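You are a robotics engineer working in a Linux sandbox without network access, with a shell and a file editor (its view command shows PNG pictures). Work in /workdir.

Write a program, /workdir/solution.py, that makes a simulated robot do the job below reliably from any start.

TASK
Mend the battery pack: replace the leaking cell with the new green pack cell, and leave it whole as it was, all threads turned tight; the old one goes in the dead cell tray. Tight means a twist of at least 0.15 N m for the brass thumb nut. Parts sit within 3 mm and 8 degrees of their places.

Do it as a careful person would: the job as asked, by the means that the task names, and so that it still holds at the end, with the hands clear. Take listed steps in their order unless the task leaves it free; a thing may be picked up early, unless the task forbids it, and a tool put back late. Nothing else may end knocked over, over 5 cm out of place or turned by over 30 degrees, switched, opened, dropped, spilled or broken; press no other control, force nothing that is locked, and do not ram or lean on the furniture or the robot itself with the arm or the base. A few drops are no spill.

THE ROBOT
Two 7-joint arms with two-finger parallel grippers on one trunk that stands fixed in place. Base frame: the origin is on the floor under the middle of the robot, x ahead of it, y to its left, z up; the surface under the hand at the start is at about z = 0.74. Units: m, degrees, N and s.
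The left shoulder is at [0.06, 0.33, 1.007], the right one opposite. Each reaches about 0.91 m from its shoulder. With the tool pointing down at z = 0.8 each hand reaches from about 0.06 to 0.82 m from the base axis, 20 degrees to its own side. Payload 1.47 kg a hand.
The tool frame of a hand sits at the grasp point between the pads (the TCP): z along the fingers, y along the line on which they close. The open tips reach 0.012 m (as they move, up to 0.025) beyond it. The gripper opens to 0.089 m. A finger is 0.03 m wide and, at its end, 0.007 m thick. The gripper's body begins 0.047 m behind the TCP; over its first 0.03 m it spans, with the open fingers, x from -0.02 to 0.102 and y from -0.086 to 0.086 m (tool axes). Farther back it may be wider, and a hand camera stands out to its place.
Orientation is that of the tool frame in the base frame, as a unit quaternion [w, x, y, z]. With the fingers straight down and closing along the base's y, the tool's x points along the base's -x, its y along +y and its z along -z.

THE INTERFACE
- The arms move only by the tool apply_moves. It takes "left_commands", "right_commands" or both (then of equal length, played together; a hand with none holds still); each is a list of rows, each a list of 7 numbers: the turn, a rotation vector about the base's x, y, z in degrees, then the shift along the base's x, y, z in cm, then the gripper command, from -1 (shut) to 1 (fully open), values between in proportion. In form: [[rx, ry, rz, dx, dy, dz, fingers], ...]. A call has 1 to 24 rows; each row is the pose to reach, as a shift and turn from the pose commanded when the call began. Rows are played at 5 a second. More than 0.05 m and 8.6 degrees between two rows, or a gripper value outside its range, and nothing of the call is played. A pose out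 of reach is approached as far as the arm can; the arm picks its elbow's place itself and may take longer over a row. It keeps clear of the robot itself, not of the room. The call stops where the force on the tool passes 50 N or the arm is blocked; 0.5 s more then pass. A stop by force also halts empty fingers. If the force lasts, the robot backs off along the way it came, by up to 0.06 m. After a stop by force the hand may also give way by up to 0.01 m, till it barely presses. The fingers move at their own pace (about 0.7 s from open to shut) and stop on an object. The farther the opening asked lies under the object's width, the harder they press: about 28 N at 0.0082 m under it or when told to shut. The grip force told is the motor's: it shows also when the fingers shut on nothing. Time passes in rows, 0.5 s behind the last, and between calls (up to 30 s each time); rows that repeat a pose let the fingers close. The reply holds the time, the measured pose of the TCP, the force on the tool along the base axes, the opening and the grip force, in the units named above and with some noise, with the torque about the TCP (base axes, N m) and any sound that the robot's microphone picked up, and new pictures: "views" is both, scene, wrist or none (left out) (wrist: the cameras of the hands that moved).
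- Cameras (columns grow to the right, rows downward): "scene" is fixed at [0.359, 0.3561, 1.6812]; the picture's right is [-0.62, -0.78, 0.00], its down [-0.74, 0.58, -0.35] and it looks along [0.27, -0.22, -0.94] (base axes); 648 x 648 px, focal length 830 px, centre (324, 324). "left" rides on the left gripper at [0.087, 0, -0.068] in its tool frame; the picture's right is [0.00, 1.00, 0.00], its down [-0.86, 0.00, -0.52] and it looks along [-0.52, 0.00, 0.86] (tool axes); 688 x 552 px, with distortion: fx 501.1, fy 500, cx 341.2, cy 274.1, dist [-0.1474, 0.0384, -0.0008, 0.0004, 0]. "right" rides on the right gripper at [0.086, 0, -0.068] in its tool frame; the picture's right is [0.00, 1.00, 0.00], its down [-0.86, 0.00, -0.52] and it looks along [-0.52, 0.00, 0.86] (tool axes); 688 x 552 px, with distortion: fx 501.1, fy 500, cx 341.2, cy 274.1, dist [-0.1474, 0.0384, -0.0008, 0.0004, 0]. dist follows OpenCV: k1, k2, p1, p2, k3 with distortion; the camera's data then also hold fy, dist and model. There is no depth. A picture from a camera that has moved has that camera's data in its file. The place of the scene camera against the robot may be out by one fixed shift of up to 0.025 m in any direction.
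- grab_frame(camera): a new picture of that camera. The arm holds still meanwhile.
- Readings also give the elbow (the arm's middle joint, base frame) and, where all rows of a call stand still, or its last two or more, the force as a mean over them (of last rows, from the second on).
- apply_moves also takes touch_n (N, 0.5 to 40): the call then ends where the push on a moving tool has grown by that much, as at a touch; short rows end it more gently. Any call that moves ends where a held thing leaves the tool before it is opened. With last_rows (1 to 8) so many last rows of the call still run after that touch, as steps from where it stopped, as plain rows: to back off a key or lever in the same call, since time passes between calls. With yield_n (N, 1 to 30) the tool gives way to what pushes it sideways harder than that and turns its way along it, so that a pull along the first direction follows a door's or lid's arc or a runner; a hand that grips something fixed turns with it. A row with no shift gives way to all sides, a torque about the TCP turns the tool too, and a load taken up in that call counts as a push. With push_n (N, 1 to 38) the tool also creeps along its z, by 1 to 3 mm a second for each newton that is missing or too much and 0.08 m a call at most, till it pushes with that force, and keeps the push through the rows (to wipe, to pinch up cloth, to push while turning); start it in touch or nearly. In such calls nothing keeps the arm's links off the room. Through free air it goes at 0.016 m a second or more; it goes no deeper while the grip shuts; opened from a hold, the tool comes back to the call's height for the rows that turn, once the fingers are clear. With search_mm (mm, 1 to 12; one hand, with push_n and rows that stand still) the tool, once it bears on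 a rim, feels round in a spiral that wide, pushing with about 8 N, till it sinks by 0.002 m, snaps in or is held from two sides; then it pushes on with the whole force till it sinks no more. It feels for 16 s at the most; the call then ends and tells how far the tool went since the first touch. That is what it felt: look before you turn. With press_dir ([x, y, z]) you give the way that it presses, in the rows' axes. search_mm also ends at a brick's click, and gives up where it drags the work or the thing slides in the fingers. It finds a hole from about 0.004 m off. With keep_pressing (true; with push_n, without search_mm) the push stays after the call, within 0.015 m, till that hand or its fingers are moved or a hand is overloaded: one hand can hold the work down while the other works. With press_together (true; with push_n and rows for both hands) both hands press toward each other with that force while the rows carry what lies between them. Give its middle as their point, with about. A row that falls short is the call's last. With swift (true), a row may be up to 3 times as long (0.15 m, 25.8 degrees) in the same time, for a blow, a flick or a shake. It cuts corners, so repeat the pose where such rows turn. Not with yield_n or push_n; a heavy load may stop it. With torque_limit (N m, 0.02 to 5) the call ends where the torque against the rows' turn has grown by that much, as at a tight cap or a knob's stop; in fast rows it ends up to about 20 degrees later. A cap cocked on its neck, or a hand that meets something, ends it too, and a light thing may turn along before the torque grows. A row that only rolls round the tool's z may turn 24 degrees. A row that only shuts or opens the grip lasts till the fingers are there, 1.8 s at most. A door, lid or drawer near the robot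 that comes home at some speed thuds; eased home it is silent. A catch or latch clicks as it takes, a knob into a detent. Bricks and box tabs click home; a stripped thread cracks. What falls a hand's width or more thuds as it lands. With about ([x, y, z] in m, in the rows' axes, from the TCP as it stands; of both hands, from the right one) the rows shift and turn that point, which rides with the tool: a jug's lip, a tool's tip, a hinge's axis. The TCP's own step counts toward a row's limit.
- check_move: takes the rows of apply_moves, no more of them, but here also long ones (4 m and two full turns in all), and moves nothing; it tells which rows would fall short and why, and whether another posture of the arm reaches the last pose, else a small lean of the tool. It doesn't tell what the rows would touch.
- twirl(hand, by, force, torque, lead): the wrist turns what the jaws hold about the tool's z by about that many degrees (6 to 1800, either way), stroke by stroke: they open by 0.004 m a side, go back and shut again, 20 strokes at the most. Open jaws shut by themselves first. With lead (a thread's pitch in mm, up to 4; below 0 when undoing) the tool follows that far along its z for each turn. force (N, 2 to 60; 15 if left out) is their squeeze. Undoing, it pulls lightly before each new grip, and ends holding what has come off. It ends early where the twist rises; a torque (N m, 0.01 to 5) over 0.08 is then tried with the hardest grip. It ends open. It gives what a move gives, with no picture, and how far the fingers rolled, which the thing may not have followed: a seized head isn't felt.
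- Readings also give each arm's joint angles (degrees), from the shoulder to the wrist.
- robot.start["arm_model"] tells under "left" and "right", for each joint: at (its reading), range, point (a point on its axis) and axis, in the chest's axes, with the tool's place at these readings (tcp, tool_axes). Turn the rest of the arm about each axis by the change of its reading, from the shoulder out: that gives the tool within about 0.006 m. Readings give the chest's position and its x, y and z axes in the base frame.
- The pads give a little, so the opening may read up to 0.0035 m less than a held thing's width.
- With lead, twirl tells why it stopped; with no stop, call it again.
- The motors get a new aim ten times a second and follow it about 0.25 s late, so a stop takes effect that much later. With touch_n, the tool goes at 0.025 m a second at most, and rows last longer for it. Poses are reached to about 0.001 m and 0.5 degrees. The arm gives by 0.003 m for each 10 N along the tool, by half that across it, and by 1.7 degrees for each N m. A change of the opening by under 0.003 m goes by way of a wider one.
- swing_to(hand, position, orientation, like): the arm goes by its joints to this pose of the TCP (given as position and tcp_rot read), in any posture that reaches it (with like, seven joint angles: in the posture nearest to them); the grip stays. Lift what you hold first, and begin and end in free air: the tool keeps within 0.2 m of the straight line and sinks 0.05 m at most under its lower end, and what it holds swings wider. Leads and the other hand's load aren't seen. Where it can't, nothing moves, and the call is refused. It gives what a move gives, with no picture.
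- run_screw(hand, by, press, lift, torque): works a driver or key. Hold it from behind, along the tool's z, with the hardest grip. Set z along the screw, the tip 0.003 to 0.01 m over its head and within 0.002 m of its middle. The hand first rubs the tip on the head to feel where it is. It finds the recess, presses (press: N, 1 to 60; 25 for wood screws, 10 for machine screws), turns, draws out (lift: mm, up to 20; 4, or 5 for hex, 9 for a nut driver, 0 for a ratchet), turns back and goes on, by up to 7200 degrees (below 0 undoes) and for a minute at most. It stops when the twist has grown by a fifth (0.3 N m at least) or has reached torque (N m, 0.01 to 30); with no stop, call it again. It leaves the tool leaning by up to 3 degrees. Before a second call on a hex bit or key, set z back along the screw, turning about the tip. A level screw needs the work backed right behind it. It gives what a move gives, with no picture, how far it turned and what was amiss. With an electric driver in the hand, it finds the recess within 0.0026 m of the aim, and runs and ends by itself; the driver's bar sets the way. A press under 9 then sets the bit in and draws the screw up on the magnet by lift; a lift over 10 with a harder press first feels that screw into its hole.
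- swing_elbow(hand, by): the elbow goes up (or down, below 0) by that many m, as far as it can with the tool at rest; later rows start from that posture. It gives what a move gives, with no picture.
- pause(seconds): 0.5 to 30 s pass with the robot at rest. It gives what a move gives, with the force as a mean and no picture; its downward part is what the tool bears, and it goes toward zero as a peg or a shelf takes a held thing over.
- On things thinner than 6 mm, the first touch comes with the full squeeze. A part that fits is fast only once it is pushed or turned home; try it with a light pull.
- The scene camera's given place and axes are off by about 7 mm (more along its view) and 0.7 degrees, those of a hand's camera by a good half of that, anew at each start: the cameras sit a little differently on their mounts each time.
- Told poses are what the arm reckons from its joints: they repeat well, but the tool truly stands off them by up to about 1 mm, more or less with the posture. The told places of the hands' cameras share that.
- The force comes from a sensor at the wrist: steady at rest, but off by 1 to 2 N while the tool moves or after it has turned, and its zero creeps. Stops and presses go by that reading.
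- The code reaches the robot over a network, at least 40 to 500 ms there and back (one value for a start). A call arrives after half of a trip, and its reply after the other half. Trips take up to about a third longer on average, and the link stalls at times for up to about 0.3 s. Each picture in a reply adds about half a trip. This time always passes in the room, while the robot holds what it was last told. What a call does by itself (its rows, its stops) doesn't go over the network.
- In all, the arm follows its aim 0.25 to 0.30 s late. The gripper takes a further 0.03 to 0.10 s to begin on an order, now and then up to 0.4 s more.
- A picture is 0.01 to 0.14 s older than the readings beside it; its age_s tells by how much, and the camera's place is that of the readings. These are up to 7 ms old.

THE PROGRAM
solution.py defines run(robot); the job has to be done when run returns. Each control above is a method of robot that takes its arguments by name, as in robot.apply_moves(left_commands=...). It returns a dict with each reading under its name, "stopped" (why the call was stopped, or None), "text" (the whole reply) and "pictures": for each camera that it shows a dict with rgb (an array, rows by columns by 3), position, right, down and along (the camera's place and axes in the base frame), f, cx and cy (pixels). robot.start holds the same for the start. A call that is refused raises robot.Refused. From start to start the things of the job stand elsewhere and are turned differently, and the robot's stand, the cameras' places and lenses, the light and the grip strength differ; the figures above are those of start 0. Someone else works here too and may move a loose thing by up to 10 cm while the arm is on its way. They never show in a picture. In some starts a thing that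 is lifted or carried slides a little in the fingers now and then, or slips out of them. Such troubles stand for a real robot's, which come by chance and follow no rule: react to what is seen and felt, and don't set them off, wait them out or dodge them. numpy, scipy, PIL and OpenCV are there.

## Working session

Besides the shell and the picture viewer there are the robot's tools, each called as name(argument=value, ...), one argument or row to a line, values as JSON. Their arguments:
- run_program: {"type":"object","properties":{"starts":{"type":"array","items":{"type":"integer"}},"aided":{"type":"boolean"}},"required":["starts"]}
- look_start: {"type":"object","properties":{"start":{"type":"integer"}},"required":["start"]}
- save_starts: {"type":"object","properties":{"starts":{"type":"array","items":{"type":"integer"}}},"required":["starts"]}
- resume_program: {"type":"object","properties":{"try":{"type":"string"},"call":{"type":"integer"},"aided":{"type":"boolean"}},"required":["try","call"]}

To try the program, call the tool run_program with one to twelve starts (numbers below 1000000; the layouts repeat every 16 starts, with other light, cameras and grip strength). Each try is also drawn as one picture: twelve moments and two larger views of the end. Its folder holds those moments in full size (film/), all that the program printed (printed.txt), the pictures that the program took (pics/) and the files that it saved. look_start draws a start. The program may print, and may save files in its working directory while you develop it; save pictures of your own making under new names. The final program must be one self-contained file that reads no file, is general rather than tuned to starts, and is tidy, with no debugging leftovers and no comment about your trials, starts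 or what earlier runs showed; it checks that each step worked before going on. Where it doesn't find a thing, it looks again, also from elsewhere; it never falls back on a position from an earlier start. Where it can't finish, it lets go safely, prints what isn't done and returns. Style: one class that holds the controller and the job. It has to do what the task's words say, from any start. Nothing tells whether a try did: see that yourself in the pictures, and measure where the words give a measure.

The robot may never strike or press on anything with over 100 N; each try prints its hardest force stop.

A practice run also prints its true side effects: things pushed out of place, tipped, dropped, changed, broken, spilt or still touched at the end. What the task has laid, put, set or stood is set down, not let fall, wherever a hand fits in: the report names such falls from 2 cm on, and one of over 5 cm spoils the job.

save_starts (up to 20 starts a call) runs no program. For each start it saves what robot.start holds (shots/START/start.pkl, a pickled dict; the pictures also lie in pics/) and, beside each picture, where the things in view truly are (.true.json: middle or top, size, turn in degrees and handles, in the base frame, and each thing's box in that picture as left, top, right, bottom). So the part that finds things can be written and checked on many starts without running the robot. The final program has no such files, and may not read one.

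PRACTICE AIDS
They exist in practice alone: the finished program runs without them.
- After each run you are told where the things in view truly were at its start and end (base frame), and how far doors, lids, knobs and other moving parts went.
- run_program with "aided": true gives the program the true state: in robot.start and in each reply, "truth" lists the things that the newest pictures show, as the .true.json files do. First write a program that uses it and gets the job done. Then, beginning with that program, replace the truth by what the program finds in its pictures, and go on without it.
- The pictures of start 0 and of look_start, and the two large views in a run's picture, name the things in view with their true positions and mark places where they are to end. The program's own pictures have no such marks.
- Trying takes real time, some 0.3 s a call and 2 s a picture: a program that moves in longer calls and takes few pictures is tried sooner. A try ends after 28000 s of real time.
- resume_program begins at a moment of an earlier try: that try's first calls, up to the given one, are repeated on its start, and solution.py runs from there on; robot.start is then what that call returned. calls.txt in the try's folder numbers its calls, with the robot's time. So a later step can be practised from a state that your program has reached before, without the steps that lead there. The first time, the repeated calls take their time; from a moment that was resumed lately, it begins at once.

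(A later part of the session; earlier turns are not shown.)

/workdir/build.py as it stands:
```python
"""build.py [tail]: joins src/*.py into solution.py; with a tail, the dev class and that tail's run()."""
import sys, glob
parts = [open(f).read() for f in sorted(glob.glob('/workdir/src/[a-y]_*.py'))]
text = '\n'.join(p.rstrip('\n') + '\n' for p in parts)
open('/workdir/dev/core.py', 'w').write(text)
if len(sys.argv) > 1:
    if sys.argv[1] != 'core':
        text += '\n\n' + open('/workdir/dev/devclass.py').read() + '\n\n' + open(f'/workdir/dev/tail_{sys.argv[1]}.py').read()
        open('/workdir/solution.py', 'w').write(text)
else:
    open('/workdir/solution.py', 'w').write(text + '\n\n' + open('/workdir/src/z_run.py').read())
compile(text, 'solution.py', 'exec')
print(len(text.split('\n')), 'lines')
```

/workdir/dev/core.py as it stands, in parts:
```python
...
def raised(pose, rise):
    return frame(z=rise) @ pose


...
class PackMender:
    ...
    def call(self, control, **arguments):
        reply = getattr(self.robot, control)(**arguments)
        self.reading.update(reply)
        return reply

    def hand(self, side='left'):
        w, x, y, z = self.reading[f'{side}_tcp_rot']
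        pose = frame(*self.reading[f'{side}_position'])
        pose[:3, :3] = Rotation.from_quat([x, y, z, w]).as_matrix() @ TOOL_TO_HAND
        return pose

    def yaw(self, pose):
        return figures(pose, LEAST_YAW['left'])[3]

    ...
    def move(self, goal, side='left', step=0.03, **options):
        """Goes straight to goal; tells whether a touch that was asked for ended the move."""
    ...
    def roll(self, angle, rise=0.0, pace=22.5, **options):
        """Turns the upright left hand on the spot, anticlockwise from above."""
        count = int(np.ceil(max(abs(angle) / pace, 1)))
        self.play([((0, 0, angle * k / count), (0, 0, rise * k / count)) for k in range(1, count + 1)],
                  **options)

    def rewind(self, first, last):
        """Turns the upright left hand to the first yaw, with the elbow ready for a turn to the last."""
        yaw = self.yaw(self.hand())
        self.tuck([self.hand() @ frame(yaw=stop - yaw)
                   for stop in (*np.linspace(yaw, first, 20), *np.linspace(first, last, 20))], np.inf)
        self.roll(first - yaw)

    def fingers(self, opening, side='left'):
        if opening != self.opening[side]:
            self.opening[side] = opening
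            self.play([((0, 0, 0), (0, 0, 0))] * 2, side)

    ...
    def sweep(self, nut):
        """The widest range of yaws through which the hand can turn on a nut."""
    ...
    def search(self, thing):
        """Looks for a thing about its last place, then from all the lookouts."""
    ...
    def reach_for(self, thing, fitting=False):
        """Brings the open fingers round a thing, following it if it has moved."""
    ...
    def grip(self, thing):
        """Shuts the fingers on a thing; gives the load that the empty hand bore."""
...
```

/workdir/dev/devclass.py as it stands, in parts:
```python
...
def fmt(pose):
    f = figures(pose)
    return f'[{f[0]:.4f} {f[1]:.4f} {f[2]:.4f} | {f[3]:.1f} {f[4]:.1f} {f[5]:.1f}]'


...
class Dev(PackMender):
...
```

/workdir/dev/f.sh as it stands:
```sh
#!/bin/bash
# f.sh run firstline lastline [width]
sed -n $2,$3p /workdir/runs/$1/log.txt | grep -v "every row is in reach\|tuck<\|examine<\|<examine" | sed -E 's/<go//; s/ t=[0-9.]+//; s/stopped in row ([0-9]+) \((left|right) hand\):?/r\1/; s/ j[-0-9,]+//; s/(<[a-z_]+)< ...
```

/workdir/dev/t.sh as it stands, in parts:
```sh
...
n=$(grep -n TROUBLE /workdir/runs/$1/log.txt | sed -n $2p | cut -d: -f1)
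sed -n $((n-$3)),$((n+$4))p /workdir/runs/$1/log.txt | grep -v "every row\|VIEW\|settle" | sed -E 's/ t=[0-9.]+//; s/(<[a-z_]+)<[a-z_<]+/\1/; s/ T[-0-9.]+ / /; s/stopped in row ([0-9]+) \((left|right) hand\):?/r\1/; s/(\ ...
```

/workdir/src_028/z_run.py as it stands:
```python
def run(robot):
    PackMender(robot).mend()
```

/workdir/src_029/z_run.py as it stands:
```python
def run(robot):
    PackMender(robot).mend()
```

View /workdir/tmp/v.png

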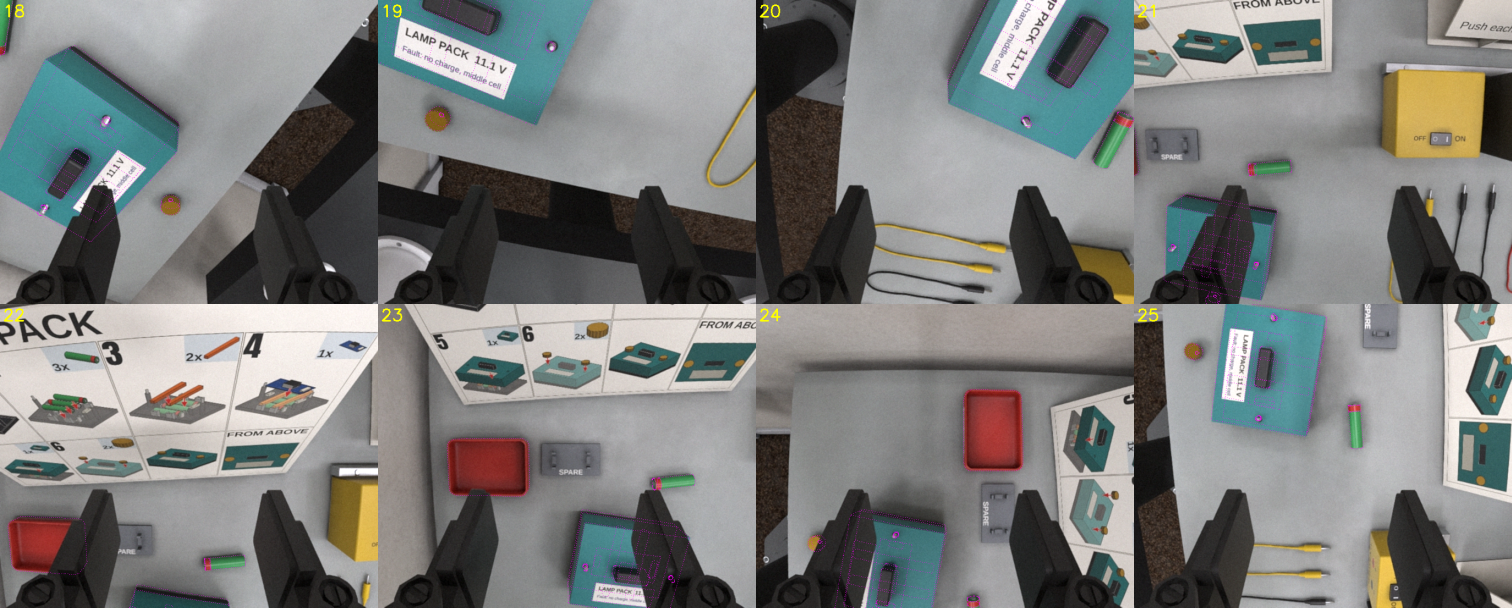

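View /workdir/runs/029_start18/film.png

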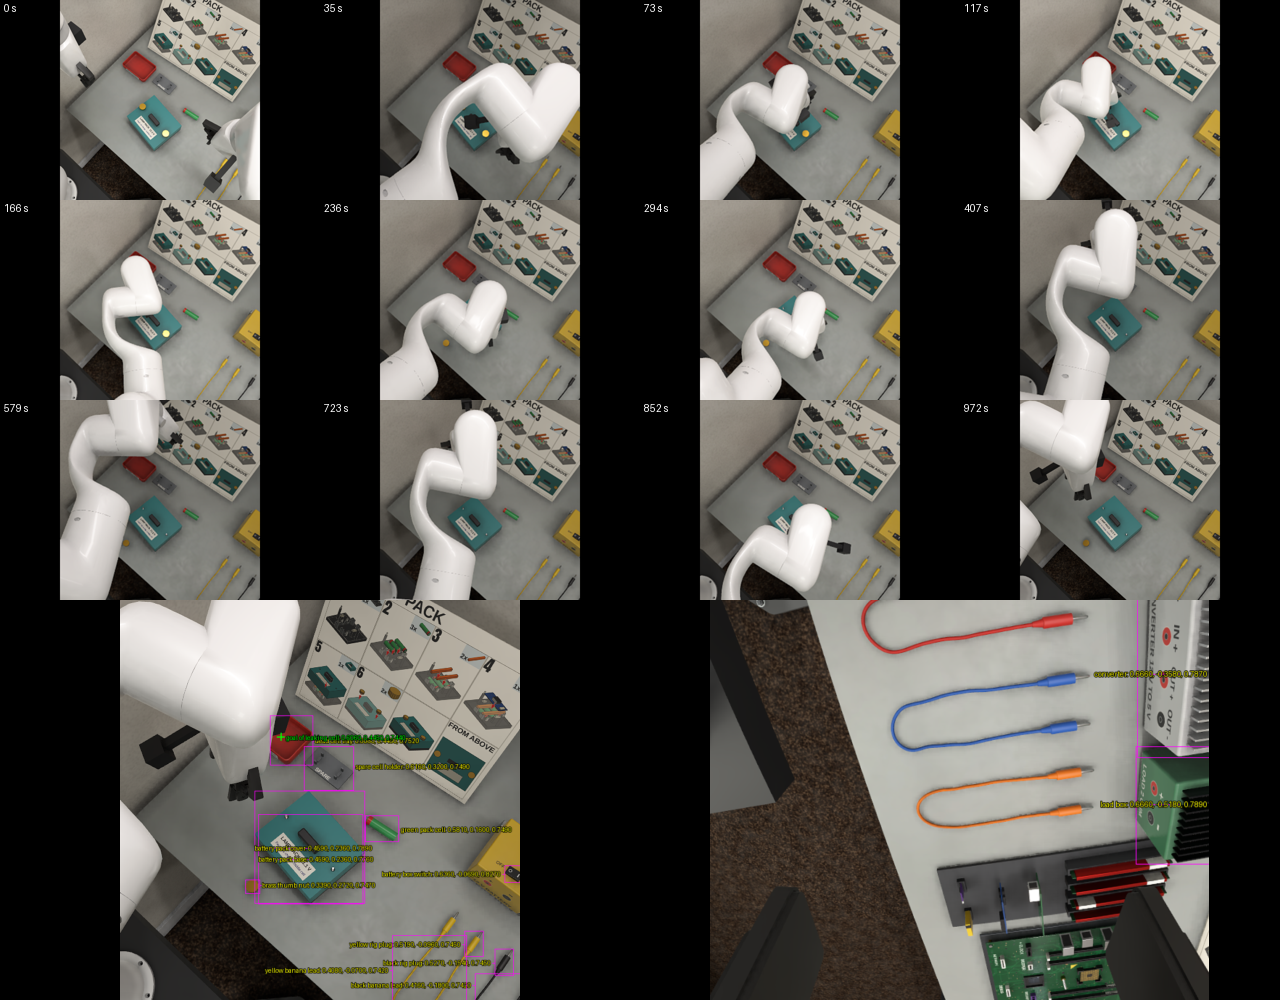

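```bash
cd /workdir && for r in 028_start18 028_start27 029_start24 029_start30 029_start34; do echo "--- $r"; grep -n -B4 "TROUBLE.*slipped" runs/$r/log.txt | grep -v "tuck<\|check\|VIEW\|^--" | sed -E 's/ t=[0-9.]+//; s/ j[-0-9,]+//; s/(<[a-z_]+)<[a-z_<]+/\1/; s/ F\[[^]]*\] T[-0-9.]+//; s/^[0-9]+[-:]//' | cut -c1-170; done
```

```text
--- 028_start18
181 load<comes_off pause[0.5] l[0.4500 0.1737 0.8356 | -29.8 -0.3 -0.2] w0.0236 sw76
182 feel<comes_off [4, 3.91] l[0.4495 0.1741 0.8394 | -29.9 -0.1 0.0] w0.0236 sw76
183 load<comes_off pause[0.5] l[0.4496 0.1738 0.8394 | -29.9 -0.1 0.0] w0.0236 sw76
184 feel<pick_up [17, 20] l[0.4493 0.1741 0.8568 | -29.9 -0.1 -0.1] w0.0 sw76 STOP stopped in row 17 (left hand): the held thing left the tool; the commanded pose is now 
TROUBLE the thumb nut slipped out of the fingers
--- 028_start27
   chose [0.5009 0.3420 0.8137 | -180.0 -0.0 0.0] [0.0342 0.0342 0.0341 0.0341]
202 move<travel [4] l[0.5484 0.1592 0.9407 | 161.9 -0.1 -0.1] w0.0159 sw26
204 move<travel [15] l[0.5113 0.3001 0.9394 | 175.6 0.3 0.1] w0.0 sw28 STOP stopped in row 13 (left hand): the held thing left the tool; the commanded pose is now the mea
TROUBLE the cover slipped out of the fingers
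411 move<settle [2] l[0.7265 0.1541 0.7707 | 46.8 -10.4 -0.2] w0.0261 sw33
412 load<grip pause[0.5] l[0.7265 0.1541 0.7708 | 46.8 -10.4 -0.2] w0.0261 sw33
413 fingers<grip [2] l[0.7265 0.1541 0.7709 | 46.8 -10.4 -0.2] w0.0183 sw33
414 feel<pick_up [17, 20] l[0.7267 0.1544 0.7911 | 46.8 -10.4 -0.2] w0.0 sw32
TROUBLE the new cell slipped out of the fingers
485 move<pick_up [2] l[0.5801 0.0312 0.7987 | -149.9 0.0 0.0] w0.0099 sw29
INJECT clamp bar [0.5798 0.0310 0.7705 | 30.1 -0.1 -0.0]
486 move<travel [7] l[0.5806 0.0306 0.8700 | -149.9 0.1 0.1] w0.0139 sw29
487 move<travel [3] l[0.5807 0.0307 0.8699 | -149.9 0.1 0.1] w0.0 sw29
TROUBLE the clamp bar slipped out of the fingers
--- 029_start24
217 fingers<grip [2] l[0.6311 0.1821 0.8299 | -60.2 0.0 0.0] w0.0159 sw25
218 feel<pick_up [17, 20] l[0.6312 0.1821 0.8500 | -60.2 0.0 -0.2] w0.0159 sw25
219 load<pick_up pause[0.5] l[0.6311 0.1821 0.8499 | -60.2 0.0 -0.2] w0.0159 sw25
220 move<pick_up [6] l[0.6313 0.1822 0.9085 | -60.2 0.0 -0.2] w0.0 sw25 STOP stopped in row 6 (left hand): the held thing left the tool; the commanded pose is now the mea
TROUBLE the cover slipped out of the fingers
453 load<pick_up pause[0.5] l[0.3627 0.1415 0.7914 | 115.7 -0.4 -0.0] w0.0184 sw28
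454 move<pick_up [2] l[0.3625 0.1414 0.8015 | 115.7 -0.4 -0.0] w0.0184 sw29
455 move<travel [6] l[0.3624 0.1416 0.8700 | 115.7 -0.4 -0.0] w0.0184 sw36
456 move<travel [21] l[0.4481 0.1554 0.8701 | 117.0 -0.5 0.3] w0.0 sw27 HEARD thud STOP stopped in row 8 (left hand): the held thing left the tool; the commanded pose is 
TROUBLE the new cell slipped out of the fingers
--- 029_start30
684 feel<pick_up [17, 20] l[0.5800 0.2018 0.7881 | -135.0 -0.0 -0.3] w0.0236 sw26
685 load<pick_up pause[0.5] l[0.5798 0.2018 0.7877 | -135.0 -0.0 -0.3] w0.0236 sw26
686 move<pick_up [2] l[0.5794 0.2017 0.7981 | -135.0 -0.1 -0.3] w0.0236 sw26
687 move<travel [7] l[0.5798 0.2018 0.8705 | -135.0 -0.0 -0.3] w0.0 sw24
TROUBLE the thumb nut slipped out of the fingers
   gauge thumb nut v86 [0.0048 -0.0005 -0.0160 | -180.0 -18.4 179.9] d[0.2 0.1 1.1] sup 0.72 score 26/26
722 move<settle [2] l[0.5503 0.1610 0.8037 | -90.2 56.7 -0.4] w0.0223 sw34 cpu1.1
723 move<settle [2] l[0.5517 0.1606 0.8033 | -90.3 56.6 -0.5] w0.0223 sw34
724 move<creep [6, 2.5] l[0.5515 0.1615 0.7822 | -89.6 56.9 0.4] w0.0127 sw35
TROUBLE the thumb nut slipped out of the fingers
--- 029_start34
385 move<travel [4] l[0.4620 0.2406 0.9010 | 80.8 -0.2 -0.3] w0.0184 sw33
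INJECT leaking cell [0.4621 0.2399 0.8692 | 80.8 -0.0 -0.3]
386 move<travel [11] l[0.5474 0.3598 0.9008 | 146.6 11.2 -0.1] w0.022 sw37 HEARD thud
387 move<travel [3] l[0.5473 0.3598 0.9008 | 146.5 11.6 -0.2] w0.0 sw37
TROUBLE the leaking cell slipped out of the fingers
INJECT thumb nut [0.3292 0.2410 0.8429 | 44.9 0.0 -0.2]
625 move<travel [13] l[0.4739 0.3034 0.8708 | -164.8 -0.2 -0.0] w0.0281 sw37
626 move<travel [3] l[0.4739 0.3033 0.8708 | -164.8 -0.2 -0.0] w0.0 sw37
TROUBLE the thumb nut slipped out of the fingers
   gauge thumb nut v94 [0.0095 -0.0002 -0.0281 | 0.0 -39.2 0.0] d[ 0.2 -0.2 -0.4] sup 0.37 score 3/6
   chose [0.6112 0.2306 0.7686 | -90.0 39.2 0.0] [0.0273 0.0238 0.0201 0.0201]
717 move<travel [6] l[0.6044 0.2345 0.8705 | 68.0 0.3 0.0] w0.0 sw24 STOP stopped in row 6 (left hand): the held thing left the tool; the commanded pose is now the measur
TROUBLE the thumb nut slipped out of the fingers
```

```bash
cd /workdir && dev/f.sh 029_start34 988 1092 165
```

```text
TROUBLE the thumb nut slipped out of the fingers
718 fingers<recover [2] l[0.6044 0.2345 0.8705 | 68.0 0.3 0.0] F[0.1, 0.0, -0.3] T0.0 w0.004 sw24
719 move<recover [8] l[0.6038 0.2344 0.9309 | 68.0 0.3 0.0] F[0.2, -0.2, -0.3] T-0.01 w0.004 sw21
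720 fingers<search [2] l[0.6039 0.2344 0.9309 | 68.0 0.3 0.0] F[-0.1, 0.0, -0.1] T0.0 w0.06 sw21
   locate thumb nut v[95, 96, 97] [0.5245 0.1584 0.7509 | 99.4 -48.9 6.0] 40 ['0.65/0.77/32'] [([0.523, 0.159, 0.751], 46.0, 49), ([0.331, 0.289, 0.747], -77.0, 0)]
728 fingers<reach_for [2] l[0.6028 0.2624 0.9404 | -74.7 0.1 0.3] F[0.1, -0.3, -0.2] T0.0 w0.04 sw42 cpu14.3
   chose [0.5254 0.1555 0.7716 | 107.3 0.0 0.0] [-0.0073 -0.0074 -0.0125 -0.0222]
731 move<travel [24] l[0.5311 0.1632 0.8758 | 120.5 0.0 -0.2] F[0.2, -0.2, 0.2] T0.0 w0.04 sw23
732 move<travel [3] l[0.5262 0.1564 0.8710 | 107.6 0.0 -0.2] F[0.8, -0.1, 0.4] T-0.02 w0.04 sw21
733 move<travel [2] l[0.5251 0.1553 0.8556 | 107.2 -0.0 0.3] F[0.2, -0.4, 0.3] T-0.02 w0.04 sw23
734 move<travel [5, 8] l[0.5253 0.1557 0.8371 | 107.1 0.0 -0.2] F[0.0, -0.1, 0.1] T-0.01 w0.04 sw23
735 VIEW 98 look<reach_for
   fit thumb nut(table) v[98] [0.5227 0.1666 0.7447 | 99.3 -48.9 6.0] sup 0.76 seen 0.73 d [0.0009 -0.0007 -0.0009 | -0.0 -0.0 -0.0]
736 move<settle [2] l[0.5253 0.1566 0.8361 | 107.1 0.0 -0.2] F[-0.1, 0.0, 0.0] T-0.01 w0.04 sw23
737 move<creep [14, 2.5] l[0.5265 0.1565 0.8259 | 107.6 0.0 0.0] F[-0.3, 0.0, 0.8] T0.01 w0.04 sw24 STOP r4 
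738 move<creep [12, 2.5] l[0.5265 0.1565 0.8260 | 107.6 0.0 0.0] F[0.2, 0.0, 0.7] T0.0 w0.04 sw23 STOP r2 
739 VIEW 99 look<reach_for
   fit thumb nut(table) v[99] [0.5225 0.1666 0.7447 | 99.7 -48.9 6.0] sup 0.67 seen 0.69 d [-0.0000 0.0002 -0.0000 | 0.2 0.0 0.3]
TROUBLE something is in the way of the thumb nut
741 move<recover [14] l[0.5270 0.1560 0.9507 | 107.6 -0.0 0.3] F[0.1, -0.3, 0.0] T-0.01 w0.04 sw30
742 fingers<search [2] l[0.5271 0.1571 0.9504 | 107.6 -0.0 0.3] F[-0.1, -0.2, 0.1] T0.0 w0.06 sw30
   locate thumb nut v[100, 101, 102] [0.5253 0.1588 0.7525 | 106.1 -50.7 -0.5] 40 ['0.77/0.86/48'] [([0.523, 0.159, 0.751], 46.0, 49), ([0.331, 0.289, 0.747], -77.0,
750 fingers<reach_for [2] l[0.5178 0.1855 0.9412 | -75.0 -0.1 0.2] F[0.2, 0.2, -0.3] T0.0 w0.04 sw47 cpu17.5
   chose [0.5274 0.1510 0.7717 | 105.5 -20.0 -0.0] [-0.0177 -0.0182 -0.0225 -0.0343]
752 move<travel [24] l[0.5265 0.1542 0.8765 | 119.5 -18.1 -0.2] F[0.2, 0.4, 0.2] T0.02 w0.04 sw26
753 move<travel [4] l[0.5278 0.1498 0.8702 | 105.3 -20.2 0.3] F[-0.1, 0.2, 0.0] T0.01 w0.04 sw24
754 move<travel [8, 8] l[0.5274 0.1521 0.8371 | 105.4 -20.2 -0.1] F[0.1, 0.0, 0.3] T0.01 w0.04 sw26
755 VIEW 103 look<reach_for
   fit thumb nut(table) v[103] [0.5230 0.1657 0.7464 | 106.1 -50.7 -0.5] sup 0.71 seen 1.00 d [-0.0001 0.0003 0.0001 | -0.0 0.0 -0.0]
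756 move<settle [2] l[0.5269 0.1504 0.8367 | 105.4 -19.6 -0.0] F[-0.2, 0.0, 0.2] T-0.01 w0.04 sw25
757 move<creep [15, 2.5] l[0.5274 0.1510 0.8236 | 105.4 -19.7 0.1] F[-0.5, 0.1, 1.1] T-0.01 w0.04 sw26 STOP r5 
758 move<creep [12, 2.5] l[0.5273 0.1509 0.8236 | 105.4 -19.7 -0.0] F[0.2, 0.0, 0.1] T0.0 w0.04 sw25 STOP r2 
759 VIEW 104 look<reach_for
   fit thumb nut(table) v[104] [0.5229 0.1662 0.7464 | 106.0 -50.7 -0.5] sup 0.65 seen 1.00 d [0.0004 -0.0000 -0.0004 | -0.0 0.0 -0.1]
TROUBLE something is in the way of the thumb nut
760 move<recover [16] l[0.5268 0.1507 0.9708 | 105.7 -19.8 -0.2] F[0.2, -0.1, -0.1] T0.01 w0.04 sw21
761 fingers<search [2] l[0.5267 0.1508 0.9708 | 105.7 -19.8 -0.2] F[0.3, 0.0, -0.3] T0.01 w0.06 sw21
   locate thumb nut v[105, 106, 107] [0.5250 0.1589 0.7505 | 92.2 -42.4 9.9] 40 ['0.66/0.72/26'] [([0.523, 0.159, 0.751], 47.0, 48), ([0.331, 0.289, 0.747], -77.0, 0
770 fingers<reach_for [2] l[0.5178 0.1853 0.9413 | -75.0 -0.1 -0.1] F[0.2, 0.0, -0.1] T-0.01 w0.04 sw50 cpu14.4
   chose [0.5271 0.1516 0.7674 | -73.3 50.0 0.0] [-0.0233 -0.0236 -0.0264 -0.0361]
773 move<travel [9] l[0.5272 0.1514 0.8701 | -73.4 50.0 -0.3] F[0.0, -0.2, -0.5] T0.03 w0.04 sw55
775 move<travel [9, 8] l[0.5269 0.1515 0.8322 | -73.3 49.9 -0.1] F[0.0, 0.0, 0.1] T0.0 w0.04 sw34
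776 VIEW 108 look<reach_for
   fit thumb nut(table) v[108] [0.5236 0.1644 0.7436 | 91.4 -42.4 9.9] sup 0.69 seen 0.93 d [-0.0006 -0.0004 0.0006 | -0.6 -0.1 -0.5]
777 move<settle [2] l[0.5273 0.1507 0.8324 | -74.3 50.4 0.0] F[-0.2, -0.1, 0.0] T-0.02 w0.04 sw34
778 move<creep [15, 2.5] l[0.5272 0.1505 0.8272 | -74.3 50.4 0.0] F[0.0, 0.2, -0.1] T0.02 w0.04 sw34 STOP r3 
779 move<creep [13, 2.5] l[0.5274 0.1505 0.8261 | -74.3 50.4 0.0] F[-0.1, 0.2, 0.2] T-0.01 w0.04 sw34 STOP r2 
780 VIEW 109 look<reach_for
   fit thumb nut(table) v[109] [0.5237 0.1644 0.7436 | 90.5 -42.4 9.9] sup 0.70 seen 0.91 d [0.0000 -0.0000 -0.0000 | -0.7 -0.1 -0.7]
TROUBLE something is in the way of the thumb nut
781 move<recover [18] l[0.5270 0.1510 0.9910 | -74.3 50.4 0.0] F[0.0, 0.0, -0.3] T-0.01 w0.04 sw33
782 fingers<search [2] l[0.5269 0.1510 0.9910 | -74.3 50.4 0.0] F[-0.2, 0.2, -0.1] T-0.02 w0.06 sw33
   locate thumb nut v[110, 111, 112] [0.5250 0.1589 0.7518 | -66.6 45.9 5.7] 40 ['0.81/0.85/52'] [([0.523, 0.16, 0.751], 47.0, 47), ([0.331, 0.289, 0.747], -77.0, 0)
793 fingers<reach_for [2] l[0.5341 0.1469 0.9410 | 120.3 -0.2 0.1] F[0.5, -0.1, 0.2] T-0.06 w0.04 sw21 cpu13.0
   chose [0.5272 0.1512 0.7710 | 105.4 -20.0 0.0] [-0.0245 -0.027  -0.0299 -0.0431]
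795 move<travel [5] l[0.5270 0.1514 0.8705 | 105.1 -19.8 0.3] F[0.4, -0.4, 0.4] T-0.03 w0.04 sw32
796 move<travel [8, 8] l[0.5271 0.1515 0.8365 | 105.1 -19.7 0.1] F[0.2, 0.3, -0.1] T0.02 w0.04 sw32
797 VIEW 113 look<reach_for
   fit thumb nut(table) v[113] [0.5230 0.1659 0.7452 | -66.7 45.9 5.7] sup 0.62 seen 1.00 d [-0.0003 -0.0001 -0.0003 | -0.1 -0.0 0.1]
798 move<creep [15, 2.5] l[0.5271 0.1515 0.8232 | 105.8 -20.2 -0.0] F[-0.6, 0.2, 0.5] T-0.02 w0.04 sw33 STOP r5 
799 move<creep [12, 2.5] l[0.5272 0.1515 0.8233 | 105.8 -20.2 -0.0] F[0.2, 0.3, 0.6] T0.02 w0.04 sw33 STOP r2 
800 VIEW 114 look<reach_for
   fit thumb nut(table) v[114] [0.5231 0.1661 0.7452 | -66.8 45.9 5.7] sup 0.58 seen 1.00 d [-0.0001 0.0002 -0.0001 | -0.0 -0.0 0.0]
TROUBLE something is in the way of the thumb nut
801 move<recover [20] l[0.5272 0.1514 1.0106 | 105.7 -20.1 0.0] F[0.1, -0.1, -0.3] T0.01 w0.04 sw29
```

```bash
cd /workdir && sed -n '380,425p' runs/029_start20/log.txt | grep -v "VIEW" | sed -E 's/ t=[0-9.]+//; s/(<[a-z_]+)<[a-z_<]+/\1/; s/ F\[[^]]*\] T[-0-9.]+//' | cut -c1-250
```

```text
== STEP 5 take off the board call 224
225 move<travel [2] l[0.4399 0.4814 0.8710 | -180.0 0.0 -0.2] w0.0365 sw52 j68,50,-98,134,54,68,-62
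226 move<travel [8] l[0.4582 0.3134 0.9407 | -179.9 0.0 -0.2] w0.0365 sw63 j93,58,-110,129,53,84,-40
   fit pack(table) v[23] [0.4380 0.3139 0.7405 | -90.7 0.0 0.0] sup 0.94 seen 1.00 d [-0.0000 0.0001 0.0000 | -0.0 0.0 0.0]
228 check every row is in reach
   chose [0.4380 0.3139 0.8115 | -90.7 0.0 0.0] [0.0094 0.0094]
229 check every row is in reach
230 fingers<hold_down [2] l[0.4582 0.3135 0.9406 | -179.9 0.0 -0.1] w0.034 sw63 j93,58,-110,129,53,84,-40
231 tuck<move swing_elbow['left', 0.10256720629863608] l[0.4582 0.3136 0.9404 | -179.9 -0.1 -0.1] w0.034 sw30 j112,29,-116,132,29,64,-21
232 move<travel [14] l[0.4375 0.3146 0.9312 | -90.6 0.1 0.1] w0.034 sw54 j102,50,-113,135,47,76,53
233 tuck<hold_down swing_elbow['left', 0.06328565173072666] l[0.4376 0.3143 0.9310 | -90.8 0.0 0.2] w0.034 sw31 j117,32,-121,137,30,63,67
234 tuck<hold_down swing_elbow['left', -0.014899443582404024] l[0.4376 0.3144 0.9312 | -90.8 0.1 0.1] w0.034 sw37 j112,36,-118,137,35,66,63
235 move<hold_down [24] r[0.3113 0.2112 0.9224 | 103.1 -0.2 -38.9] w0.0 j-42,-43,107,115,12,30,145
236 move<hold_down [3] r[0.3050 0.2463 0.9145 | 93.3 0.2 -40.9] w0.0 j-53,-45,118,101,-2,42,166
237 move<hold_down [2] r[0.3052 0.2459 0.9145 | 92.8 0.2 -40.9] w0.0 j-53,-45,118,101,-1,42,166
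TROUBLE the right hand fell short of its goal
238 move<recover [2] l[0.4375 0.3139 0.9313 | -90.8 0.1 0.1] w0.034 sw36 j112,36,-118,137,35,66,63
239 move<let_up [24] r[0.4159 -0.3356 1.0540 | -106.6 0.0 -2.1] w0.0 j23,-24,-20,124,-7,81,-67
240 move<let_up [2] r[0.4195 -0.3598 1.0600 | -100.0 -0.1 -0.1] w0.0 j23,-25,-22,124,-10,80,-76
241 move<travel [2] l[0.4378 0.3334 0.9400 | -90.2 0.1 0.1] w0.034 sw36 j111,36,-119,136,34,67,62
   fit pack(table) v[24] [0.4381 0.3137 0.7405 | -90.7 0.0 0.0] sup 0.83 seen 1.00 d [0.0002 0.0001 0.0000 | -0.0 0.0 0.0]
243 check every row is in reach
   chose [0.4381 0.3137 0.8115 | -90.7 0.0 0.0] [-0.0004 -0.0008]
244 check every row is in reach
245 move<travel [2] l[0.4383 0.3140 0.9316 | -90.2 0.1 0.1] w0.034 sw37 j112,37,-117,137,35,66,63
246 move<hold_down [23] r[0.3066 0.2405 0.9158 | -90.5 -0.2 41.2] w0.0 j76,28,3,96,-50,59,17
247 move<hold_down [2] r[0.3065 0.2404 0.9159 | -90.4 -0.2 41.2] w0.0 j76,28,3,96,-50,59,17
TROUBLE the right hand fell short of its goal
248 move<recover [2] l[0.4383 0.3141 0.9318 | -90.2 0.1 0.1] w0.034 sw37 j112,37,-117,137,35,66,63
249 move<let_up [22] r[0.4202 -0.3603 1.0601 | -100.1 0.6 -0.1] w0.0 j52,-34,-43,123,-22,84,-63
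250 tuck<move swing_elbow['left', 0.022673249086435882] l[0.4386 0.3144 0.9319 | -90.2 0.1 0.1] w0.034 sw29 j119,30,-122,137,28,63,69
251 move<travel [2] l[0.4380 0.3337 0.9404 | -90.2 -0.3 -0.2] w0.034 sw27 j118,29,-125,136,26,64,67
   fit pack(table) v[25] [0.4382 0.3138 0.7405 | -90.7 0.0 0.0] sup 0.83 seen 1.00 d [-0.0000 0.0001 0.0000 | 0.0 0.0 0.0]
253 check every row is in reach
   chose [0.4382 0.3138 0.8115 | 89.3 0.0 0.0] [0.015  0.0146]
254 check every row is in reach
255 tuck<move swing_elbow['left', -0.03592950902272816] l[0.4380 0.3338 0.9405 | -90.2 -0.2 -0.1] w0.034 sw42 j106,40,-116,135,38,70,58
256 tuck<move swing_elbow['left', -0.032664813453913685] l[0.4378 0.3338 0.9404 | -90.2 -0.2 -0.2] w0.034 sw52 j100,48,-114,134,45,76,52
257 tuck<move swing_elbow['left', -0.02346132672656767] l[0.4380 0.3337 0.9404 | -90.2 -0.3 -0.2] w0.034 sw59 j96,55,-114,134,50,81,48
258 move<travel [24] l[0.4388 0.3147 0.9323 | 103.1 0.0 0.0] w0.034 sw24 j125,26,-127,138,24,61,-94
259 move<travel [3] l[0.4373 0.3142 0.9315 | 89.6 0.0 0.0] w0.034 sw22 j127,25,-129,138,22,60,-106
260 tuck<hold_down swing_elbow['left', -0.03473121094647081] l[0.4375 0.3137 0.9314 | 89.6 0.0 0.0] w0.034 sw37 j112,37,-117,137,35,66,-117
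261 move<hold_down [21] r[0.3150 0.1813 0.8961 | -45.1 0.0 50.0] w0.0 j58,11,5,126,-112,15,34
```

```bash
cd /workdir && cat dev/tail_nut.py dev/tail_all.py; ls runs/029_start28 | head -40; grep -h "twirl.*STOP" runs/029_start{28,30}/log.txt | sed -E 's/ j[-0-9,]+//' | cut -c1-250; grep -n "twirl" runs/029_start28/calls.txt | tail -3 | cut -c1-400; tail -3 runs/029_start28/calls.txt | cut -c1-200
```

```text
def run(robot):
    global DROPS
    DROPS = 0
    d = Dev(robot)
    d.first, d.last = 0, 99
    try:
        for label, step in d.steps()[:2]:
            d.persist(label, step)
        nut = d.nuts[0]
        successes = 0
        for trial in range(12):
            if not d.held:
                d.pick_up(nut)
                yaw = np.mean(d.sweep(nut)) + figures(nut.place)[3] - figures(d.base.place)[3]
                nut.home = frame(*nut.home[:3, 3], yaw)
            size, turn = (0.0018, 0.0013)[trial % 2], d.rng.uniform(0, 2 * np.pi)
            nudge = size * np.array([np.cos(turn), np.sin(turn)])
            d.say('== TRIAL', nudge.round(4))
            home = frame(*nudge) @ nut.home
            goal = lambda rise: raised(d.base.place @ home @ inv(nut.place), rise)
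            high, low = PACK_TOP + 0.012 - home[2, 3], nut.entry + 0.003
            d.travel(goal(high))
            d.aim(nut)
            d.settle(goal(high))
            d.creep(goal(low))
            d.aim(nut)
            d.settle(goal(low))

            def tell(word):
                rel = inv(d.base.place @ frame(*nut.home[:3, 3])) @ d.pose(nut)
                inhand = inv(d.hand())[:3, :3] @ d.base.place[:3, :3] @ rel[:3, 3]
                d.say(f'## {word} {inhand[0] * 1000:.1f} {inhand[1] * 1000:.1f} gap {inhand[2] * 1000:.1f} F {d.reading["left_force"]}')
            d.feel(-low - 0.003, 2.5)
            tell('light')
            if d.gap(nut) > 0.0062:
                d.move(raised(d.hand(), 0.003))
                d.feel(-0.014, 10)
                tell('firm')
            if d.gap(nut) > 0.0075:
                d.move(raised(d.hand(), high - d.gap(nut)), step=0.008)
                continue
            gap = min(d.gap(nut), 0.005)
            if successes % 2 == 0:
                d.roll(-90, -0.0002)
                d.say('## rolled in', d.reading['left_torque'])
                gap -= 0.0002
            d.release('pack')
            nut.place = raised(nut.home, gap)
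            d.move(raised(d.hand(), 0.03))
            successes += 1
            if successes == 4:
                break
    except Exception:
        d.say(traceback.format_exc()); print(traceback.format_exc()[-200:])
    d.say('== END', d.reading['time_s'])
def run(robot):
    go(robot)
calls.txt
film
film.png
log.txt
pics
printed.txt
solution.py
state00_0.bin
state01_43.bin
state02_43.bin
state03_112.bin
state04_187.bin
state05_214.bin
state06_251.bin
state07_289.bin
state08_327.bin
state09_331.bin
state10_381.bin
state11_414.bin
state12_443.bin
state13_477.bin
state14_508.bin
state15_537.bin
state16_648.bin
state17_760.bin
state18_783.bin
state19_783.bin
v
636 t=1359.8 screw<fasten<go twirl['left', 180, 60, 0.22, 0.8] l[0.5645 0.1371 0.8334 | -98.9 0.3 0.2] F[0.0, -0.1, 0.0] T0.0 w0.0356 sw55 STOP the twist at the wrist rose to
748 t=1653.2 screw<fasten<go twirl['left', 180, 60, 0.22, 0.8] l[0.5369 0.0110 0.8330 | -98.1 -0.2 0.1] F[0.2, -0.1, 0.0] T0.01 w0.0352 sw51 STOP the twist at the wrist rose to
771 t=1702.5 screw<fasten<go twirl['left', 180, 60, 0.22, 0.8] l[0.5641 0.1332 0.8306 | -106.8 -0.0 -0.2] F[-0.3, 0.0, 0.0] T-0.02 w0.0369 sw51 STOP the twist at the wrist rose to
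657 t=1214.5 screw<fasten<go twirl['left', 180, 60, 0.22, 0.8] l[0.4642 0.2389 0.8335 | -107.7 0.1 0.1] F[0.4, -0.1, -0.1] T0.0 w0.0352 sw62 STOP the twist at the wrist rose to
916 t=1936.8 screw<fasten<go twirl['left', 180, 60, 0.22, 0.8] l[0.3689 0.1574 0.8326 | -95.2 0.5 0.1] F[-0.4, 0.6, 0.4] T0.0 w0.0352 sw39 STOP the twist at the wrist rose to
942 t=1981.8 screw<fasten<go twirl['left', 180, 60, 0.22, 0.8] l[0.4669 0.2381 0.8307 | -77.0 -0.3 -0.0] F[0.0, -0.1, 0.3] T0.0 w0.036 sw70 STOP the twist at the wrist rose to
745:745 1635.9 s twirl
748:748 1653.2 s twirl
771:771 1702.5 s twirl
782 1721.5 s apply_moves
783 1723.1 s apply_moves
784 1724.8 s apply_moves
```

```bash
cd /workdir && cat > dev/tail_twist.py <<'EOF'
def run(robot):
    global DROPS
    DROPS = 0
    d = Dev(robot)
    vars(d).update(pickle.loads(zlib.decompress(open('/workdir/runs/029_start28/state19_783.bin', 'rb').read())))
    d.drops = 0
    try:
        for nut in d.nuts[::-1]:
            d.reach_for(nut)
            low, high = d.sweep(nut)
            d.rewind(-170, -80)
            d.grip(nut)
            zero = d.call('pause', seconds=1)['left_torque'][2]
            out = []
            for k in range(26):
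                d.roll(2 if k < 12 else 8)
                out.append(f"{d.yaw(d.hand()) + 170:.0f}:{d.reading['left_torque'][2] - zero:.2f}")
            print('undo', ' '.join(out))
            out = []
            for k in range(60):
                d.roll(-4)
                t = d.reading['left_torque'][2] - zero
                out.append(f"{d.yaw(d.hand()) + 170:.0f}:{t:.2f}")
                if abs(t) > 0.3 or d.yaw(d.hand()) < -230:
                    break
            print('redo', ' '.join(out))
            d.fingers(nut.opening)
            d.move(raised(d.hand(), 0.05))
            before = d.base.place
            d.search(d.base)
            print('pack moved', fmt(inv(before) @ d.base.place))
    except Exception:
        print(traceback.format_exc()[-600:])
EOF
python build.py twist
```

```text
1751 lines
```

resume_program(
  try="029_start28",
  call=783,
  aided=true,
)

```text
start 28: the program ran to its end; ended at 1928 s after 183 calls; force stops 0; side effects: none; picture: runs/030_start28/film.png
truly, at the start (base frame, m): battery pack base middle [0.556, 0.08, 0.776], turned -103.0 degrees; battery pack cover middle [0.556, 0.08, 0.789], turned -103.0 degrees; green pack cell middle [0.499, 0.313, 0.749], turned 48.0 degrees; brass thumb nut middle [0.571, 0.142, 0.809], turned -103.0 degrees; brass thumb nut middle [0.541, 0.018, 0.809], turned -103.0 degrees; dead cell tray top [0.656, 0.445, 0.744], turned 90.0 degrees; spare cell holder middle [0.666, 0.32, 0.749], turned -90.0 degrees; dead cell tray middle [0.656, 0.445, 0.752], turned -90.0 degrees; yellow banana lead middle [0.458, -0.07, 0.742]; black banana lead middle [0.466, -0.18, 0.742]; yellow rig plug middle [0.569, -0.044, 0.745], turned 90.0 degrees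; yellow rig plug middle [0.569, -0.096, 0.745], turned 90.0 degrees; battery box switch middle [0.686, -0.069, 0.827], turned to -12.0 degrees (shut -12.0, open 12.0); black rig plug middle [0.577, -0.154, 0.745], turned 90.0 degrees; battery pack leaflet middle [0.83, 0.244, 0.873], turned -86.0 degrees; black rig plug middle [0.577, -0.206, 0.745], turned 90.0 degrees
truly, at the end (base frame, m): battery pack base middle [0.548, 0.067, 0.776], turned -108.0 degrees; battery pack cover middle [0.549, 0.066, 0.789], turned -107.0 degrees; brass thumb nut middle [0.568, 0.128, 0.809], turned -11.0 degrees; brass thumb nut middle [0.529, 0.006, 0.809], turned -12.0 degrees; leaking cell middle [0.653, 0.429, 0.753], turned 90.0 degrees; dead cell tray top [0.656, 0.445, 0.744], turned 90.0 degrees; yellow rig plug middle [0.569, -0.044, 0.745], turned 90.0 degrees; yellow rig plug middle [0.569, -0.096, 0.745], turned 90.0 degrees; battery box middle [0.716, -0.07, 0.782], turned -90.0 degrees; yellow banana lead middle [0.458, -0.07, 0.742]; black rig plug middle [0.577, -0.154, 0.745], turned 90.0 degrees; black banana lead middle [0.466, -0.18, 0.742]; black rig plug middle [0.577, -0.206, 0.745], turned 90.0 degrees; ammeter middle [0.716, -0.202, 0.802], turned -90.0 degrees; battery pack leaflet middle [0.83, 0.244, 0.873], turned -86.0 degrees; spare cell holder middle [0.666, 0.32, 0.749], turned -90.0 degrees
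truly, parts that move: battery box switch turns from -12 (shut) to 12 (open) degrees: -12 at the start, -12 to -12 on the way, -12 at the end
undo 1:-0.23 3:-0.21 5:-0.16 7:-0.18 10:-0.11 11:-0.11 14:-0.10 16:-0.09 18:-0.08 20:-0.08 22:-0.07 24:-0.06 32:-0.04 40:-0.03 48:-0.03 56:-0.01 64:-0.02 72:-0.01 80:0.00 88:-0.02 96:-0.01 104:-0.01 112:-0.01 120:-0.03 128:0.01 136:0.00
redo 132:0.02 128:0.01 124:0.01 120:0.02 116:0.00 112:0.01 108:0.01 104:-0.01 100:-0.02 96:-0.01 92:-0.01 88:-0.01 84:-0.01 80:-0.01 76:-0.02 72:0.00 68:-0.02 64:0.00 60:0.00 56:-0.03 52:0.00 48:-0.02 44:-0.01 40:-0.01 36:0.01 32:0.01 28:0.03 24:0.03 20:0.04 16:0.06 12:0.08 8:0.08 4:0.11 0:0.14 -4:0.12 -8:0.12 -12:0.20 -16:0.14 -20:0.22 -24:0.18 -27:0.19 -32:0.20 -36:0.18 -40:0.15 -44:0.13 -48:0.10 -52:0.05 -56:0.00 -60:0.08 -64:0.27
pack moved [0.0026 -0.0002 0.0000 | -0.4 0.0 0.0]
undo 2:-0.21 4:-0.18 5:-0.16 8:-0.15 10:-0.13 12:-0.09 14:-0.09 16:-0.07 18:-0.10 20:-0.08 22:-0.08 24:-0.07 32:-0.05 40:0.01 48:-0.05 56:-0.01 64:-0.03 72:-0.01 80:-0.03 88:0.01 96:-0.03 104:0.02 112:-0.04 120:-0.02 128:0.00 136:0.00
redo 132:0.01 128:0.01 124:0.02 120:-0.01 116:0.01 112:0.01 108:0.00 104:0.01 100:0.00 96:0.02 92:-0.01 88:0.01 84:-0.01 80:0.00 76:0.00 72:-0.03 68:0.01 64:-0.01 60:-0.01 56:0.00 52:-0.01 48:0.00 44:0.01 40:0.00 36:0.01 32:0.01 28:0.01 24:0.04 20:-0.05 16:0.04 12:0.07 8:0.07 4:0.08 -0:0.10 -4:0.11 -8:0.10 -12:0.17 -16:0.12 -20:0.16 -24:0.16 -28:0.17 -32:0.15 -36:0.16 -40:0.20 -44:0.15 -48:0.07 -52:0.11 -56:0.03 -60:0.04
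pack moved [0.0062 0.0010 0.0000 | -4.4 0.0 0.0]
```

```bash
cd /workdir && cat > dev/tail_twist.py <<'EOF'
def run(robot):
    global DROPS
    DROPS = 0
    d = Dev(robot)
    vars(d).update(pickle.loads(zlib.decompress(open('/workdir/runs/029_start28/state19_783.bin', 'rb').read())))
    d.drops = 0
    try:
        nut = d.nuts[1]
        for torque in (0.16, 0.22, 0.22, 0.26, 0.3, None):
            d.reach_for(nut)
            d.rewind(-170, -80)
            d.grip(nut)
            zero = d.call('pause', seconds=1)['left_torque'][2]
            out = []
            for k in range(10):
                d.roll(1 if k < 6 else 4)
                out.append(f"{d.yaw(d.hand()) + 170:.0f}:{zero - d.reading['left_torque'][2]:.2f}")
            print('undo', ' '.join(out))
            d.roll(70)
            if not torque:
                break
            reply = d.call('twirl', hand='left', by=180, force=60, torque=torque, lead=0.8)
            d.opening['left'] = d.reading['left_grip_width']
            print(torque, reply['stopped'], '|', [l for l in reply['text'].split('\n') if 'roll' in l or 'twi' in l][-1][:200])
            d.fingers(nut.opening)
            d.move(raised(d.hand(), 0.05))
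            before = d.base.place
            d.search(d.base)
            print('pack moved', fmt(inv(before) @ d.base.place), [(t['yaw']) for t in d.reading['truth'] if 'nut' in t['name'] or 'base' in t['name']])
    except Exception:
        print(traceback.format_exc()[-600:])
EOF
python build.py twist
```

```text
1749 lines
```

resume_program(
  try="029_start28",
  call=783,
  aided=true,
)

```text
start 28: the program ran to its end; ended at 2022 s after 168 calls; force stops 0; side effects: pack nut1 is still touched; picture: runs/031_start28/film.png
truly, at the start (base frame, m): battery pack base middle [0.556, 0.08, 0.776], turned -103.0 degrees; battery pack cover middle [0.556, 0.08, 0.789], turned -103.0 degrees; green pack cell middle [0.499, 0.313, 0.749], turned 48.0 degrees; brass thumb nut middle [0.571, 0.142, 0.809], turned -103.0 degrees; brass thumb nut middle [0.541, 0.018, 0.809], turned -103.0 degrees; dead cell tray top [0.656, 0.445, 0.744], turned 90.0 degrees; spare cell holder middle [0.666, 0.32, 0.749], turned -90.0 degrees; dead cell tray middle [0.656, 0.445, 0.752], turned -90.0 degrees; yellow banana lead middle [0.458, -0.07, 0.742]; black banana lead middle [0.466, -0.18, 0.742]; yellow rig plug middle [0.569, -0.044, 0.745], turned 90.0 degrees; yellow rig plug middle [0.569, -0.096, 0.745], turned 90.0 degrees; battery box switch middle [0.686, -0.069, 0.827], turned to -12.0 degrees (shut -12.0, open 12.0); black rig plug middle [0.577, -0.154, 0.745], turned 90.0 degrees; battery pack leaflet middle [0.83, 0.244, 0.873], turned -86.0 degrees; black rig plug middle [0.577, -0.206, 0.745], turned 90.0 degrees
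truly, at the end (base frame, m): battery pack base middle [0.549, 0.069, 0.776], turned -108.0 degrees; battery pack cover middle [0.55, 0.068, 0.789], turned -108.0 degrees; brass thumb nut middle [0.569, 0.13, 0.809], turned -10.0 degrees; brass thumb nut middle [0.53, 0.008, 0.809], turned 54.0 degrees; leaking cell middle [0.653, 0.429, 0.753], turned 90.0 degrees; dead cell tray top [0.656, 0.445, 0.744], turned 90.0 degrees; yellow rig plug middle [0.569, -0.044, 0.745], turned 90.0 degrees; yellow banana lead middle [0.458, -0.07, 0.742]; yellow rig plug middle [0.569, -0.096, 0.745], turned 90.0 degrees; battery box switch middle [0.686, -0.069, 0.827], turned to -12.0 degrees (shut -12.0, open 12.0); black rig plug middle [0.577, -0.154, 0.745], turned 90.0 degrees; battery box middle [0.716, -0.07, 0.782], turned -90.0 degrees; black banana lead middle [0.466, -0.18, 0.742]; black rig plug middle [0.577, -0.206, 0.745], turned 90.0 degrees; ammeter middle [0.716, -0.202, 0.802], turned -90.0 degrees; spare cell holder middle [0.666, 0.32, 0.749], turned -90.0 degrees
truly, parts that move: battery box switch turns from -12 (shut) to 12 (open) degrees: -12 at the start, -12 to -12 on the way, -12 at the end
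undo 1:0.17 2:0.16 3:0.12 4:0.14 5:0.13 6:0.12 10:0.13 14:0.10 18:0.05 22:0.02
0.16 the twist at the wrist rose to the torque asked for | stopped: the twist at the wrist rose to the torque asked for
pack moved [0.0012 0.0001 0.0000 | -0.7 0.0 0.0] [-104.0, -6.0, 5.0]
undo 0:0.15 2:0.09 3:0.05 4:0.12 5:0.06 6:0.06 10:0.06 14:0.04 18:0.04 22:0.03
0.22 the twist at the wrist rose to the torque asked for | stopped: the twist at the wrist rose to the torque asked for
pack moved [0.0014 -0.0009 0.0000 | -0.0 0.0 0.0] [-104.0, -6.0, -5.0]
undo 1:0.09 2:0.19 3:0.21 4:0.19 5:0.13 6:0.17 10:0.06 14:0.08 18:0.07 22:0.04
0.22 the twist at the wrist rose to the torque asked for | stopped: the twist at the wrist rose to the torque asked for
pack moved [0.0014 -0.0012 0.0000 | -0.1 0.0 0.0] [-104.0, -6.0, 0.0]
undo 1:0.12 2:0.15 3:0.18 4:0.18 5:0.13 6:0.19 10:0.14 14:0.09 18:0.08 22:0.07
0.26 the twist at the wrist rose to the torque asked for | stopped: the twist at the wrist rose to the torque asked for
pack moved [0.0013 -0.0005 0.0000 | -0.2 0.0 0.0] [-104.0, -6.0, -6.0]
undo 1:0.26 1:0.20 2:0.25 3:0.21 4:0.18 6:0.20 10:0.19 14:0.12 18:0.10 22:0.10
0.3 None | fingers rolled: 180.0
pack moved [-0.0004 0.0059 0.0000 | -6.5 0.0 0.0] [-110.0, -12.0, -23.0]
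undo 0:0.11 1:0.18 2:0.16 3:0.15 4:0.17 6:0.16 10:0.14 13:0.35 17:0.34 21:0.36
```

```bash
cd /workdir && cat > dev/tail_twist.py <<'EOF'
def run(robot):
    global DROPS
    DROPS = 0
    d = Dev(robot)
    vars(d).update(pickle.loads(zlib.decompress(open('/workdir/runs/029_start28/state19_783.bin', 'rb').read())))
    d.drops = 0
    try:
        for nut in d.nuts:
          for extra in (12, 20, 12, 20, None):
            d.reach_for(nut)
            d.rewind(-170, -80)
            d.grip(nut)
            zero = d.call('pause', seconds=1)['left_torque'][2]
            out = []
            for k in range(10):
                d.roll(1.2 if k < 6 else 4)
                out.append(f"{d.yaw(d.hand()) + 170:.0f}:{zero - d.reading['left_torque'][2]:.2f}")
            print('undo', ' '.join(out))
            d.roll(70)
            if extra:
                reply = d.call('twirl', hand='left', by=180, force=60, torque=0.2, lead=0.8)
                a = d.yaw(d.hand())
                again = d.call('twirl', hand='left', by=extra, force=60, torque=0.32, lead=0.8)
                print(extra, bool(reply['stopped']), bool(again['stopped']), again.get('fingers rolled'), f'{a:.0f} {d.yaw(d.hand()):.0f}', again.get('heard'))
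                d.opening['left'] = d.reading['left_grip_width']
            d.fingers(nut.opening)
            d.move(raised(d.hand(), 0.05))
            before = d.base.place
            d.search(d.base)
            print('pack moved', fmt(inv(before) @ d.base.place), [(t['yaw']) for t in d.reading['truth'] if 'nut' in t['name'] or 'base' in t['name']])
    except Exception:
        print(traceback.format_exc()[-600:])
EOF
python build.py twist
```

```text
1750 lines
```

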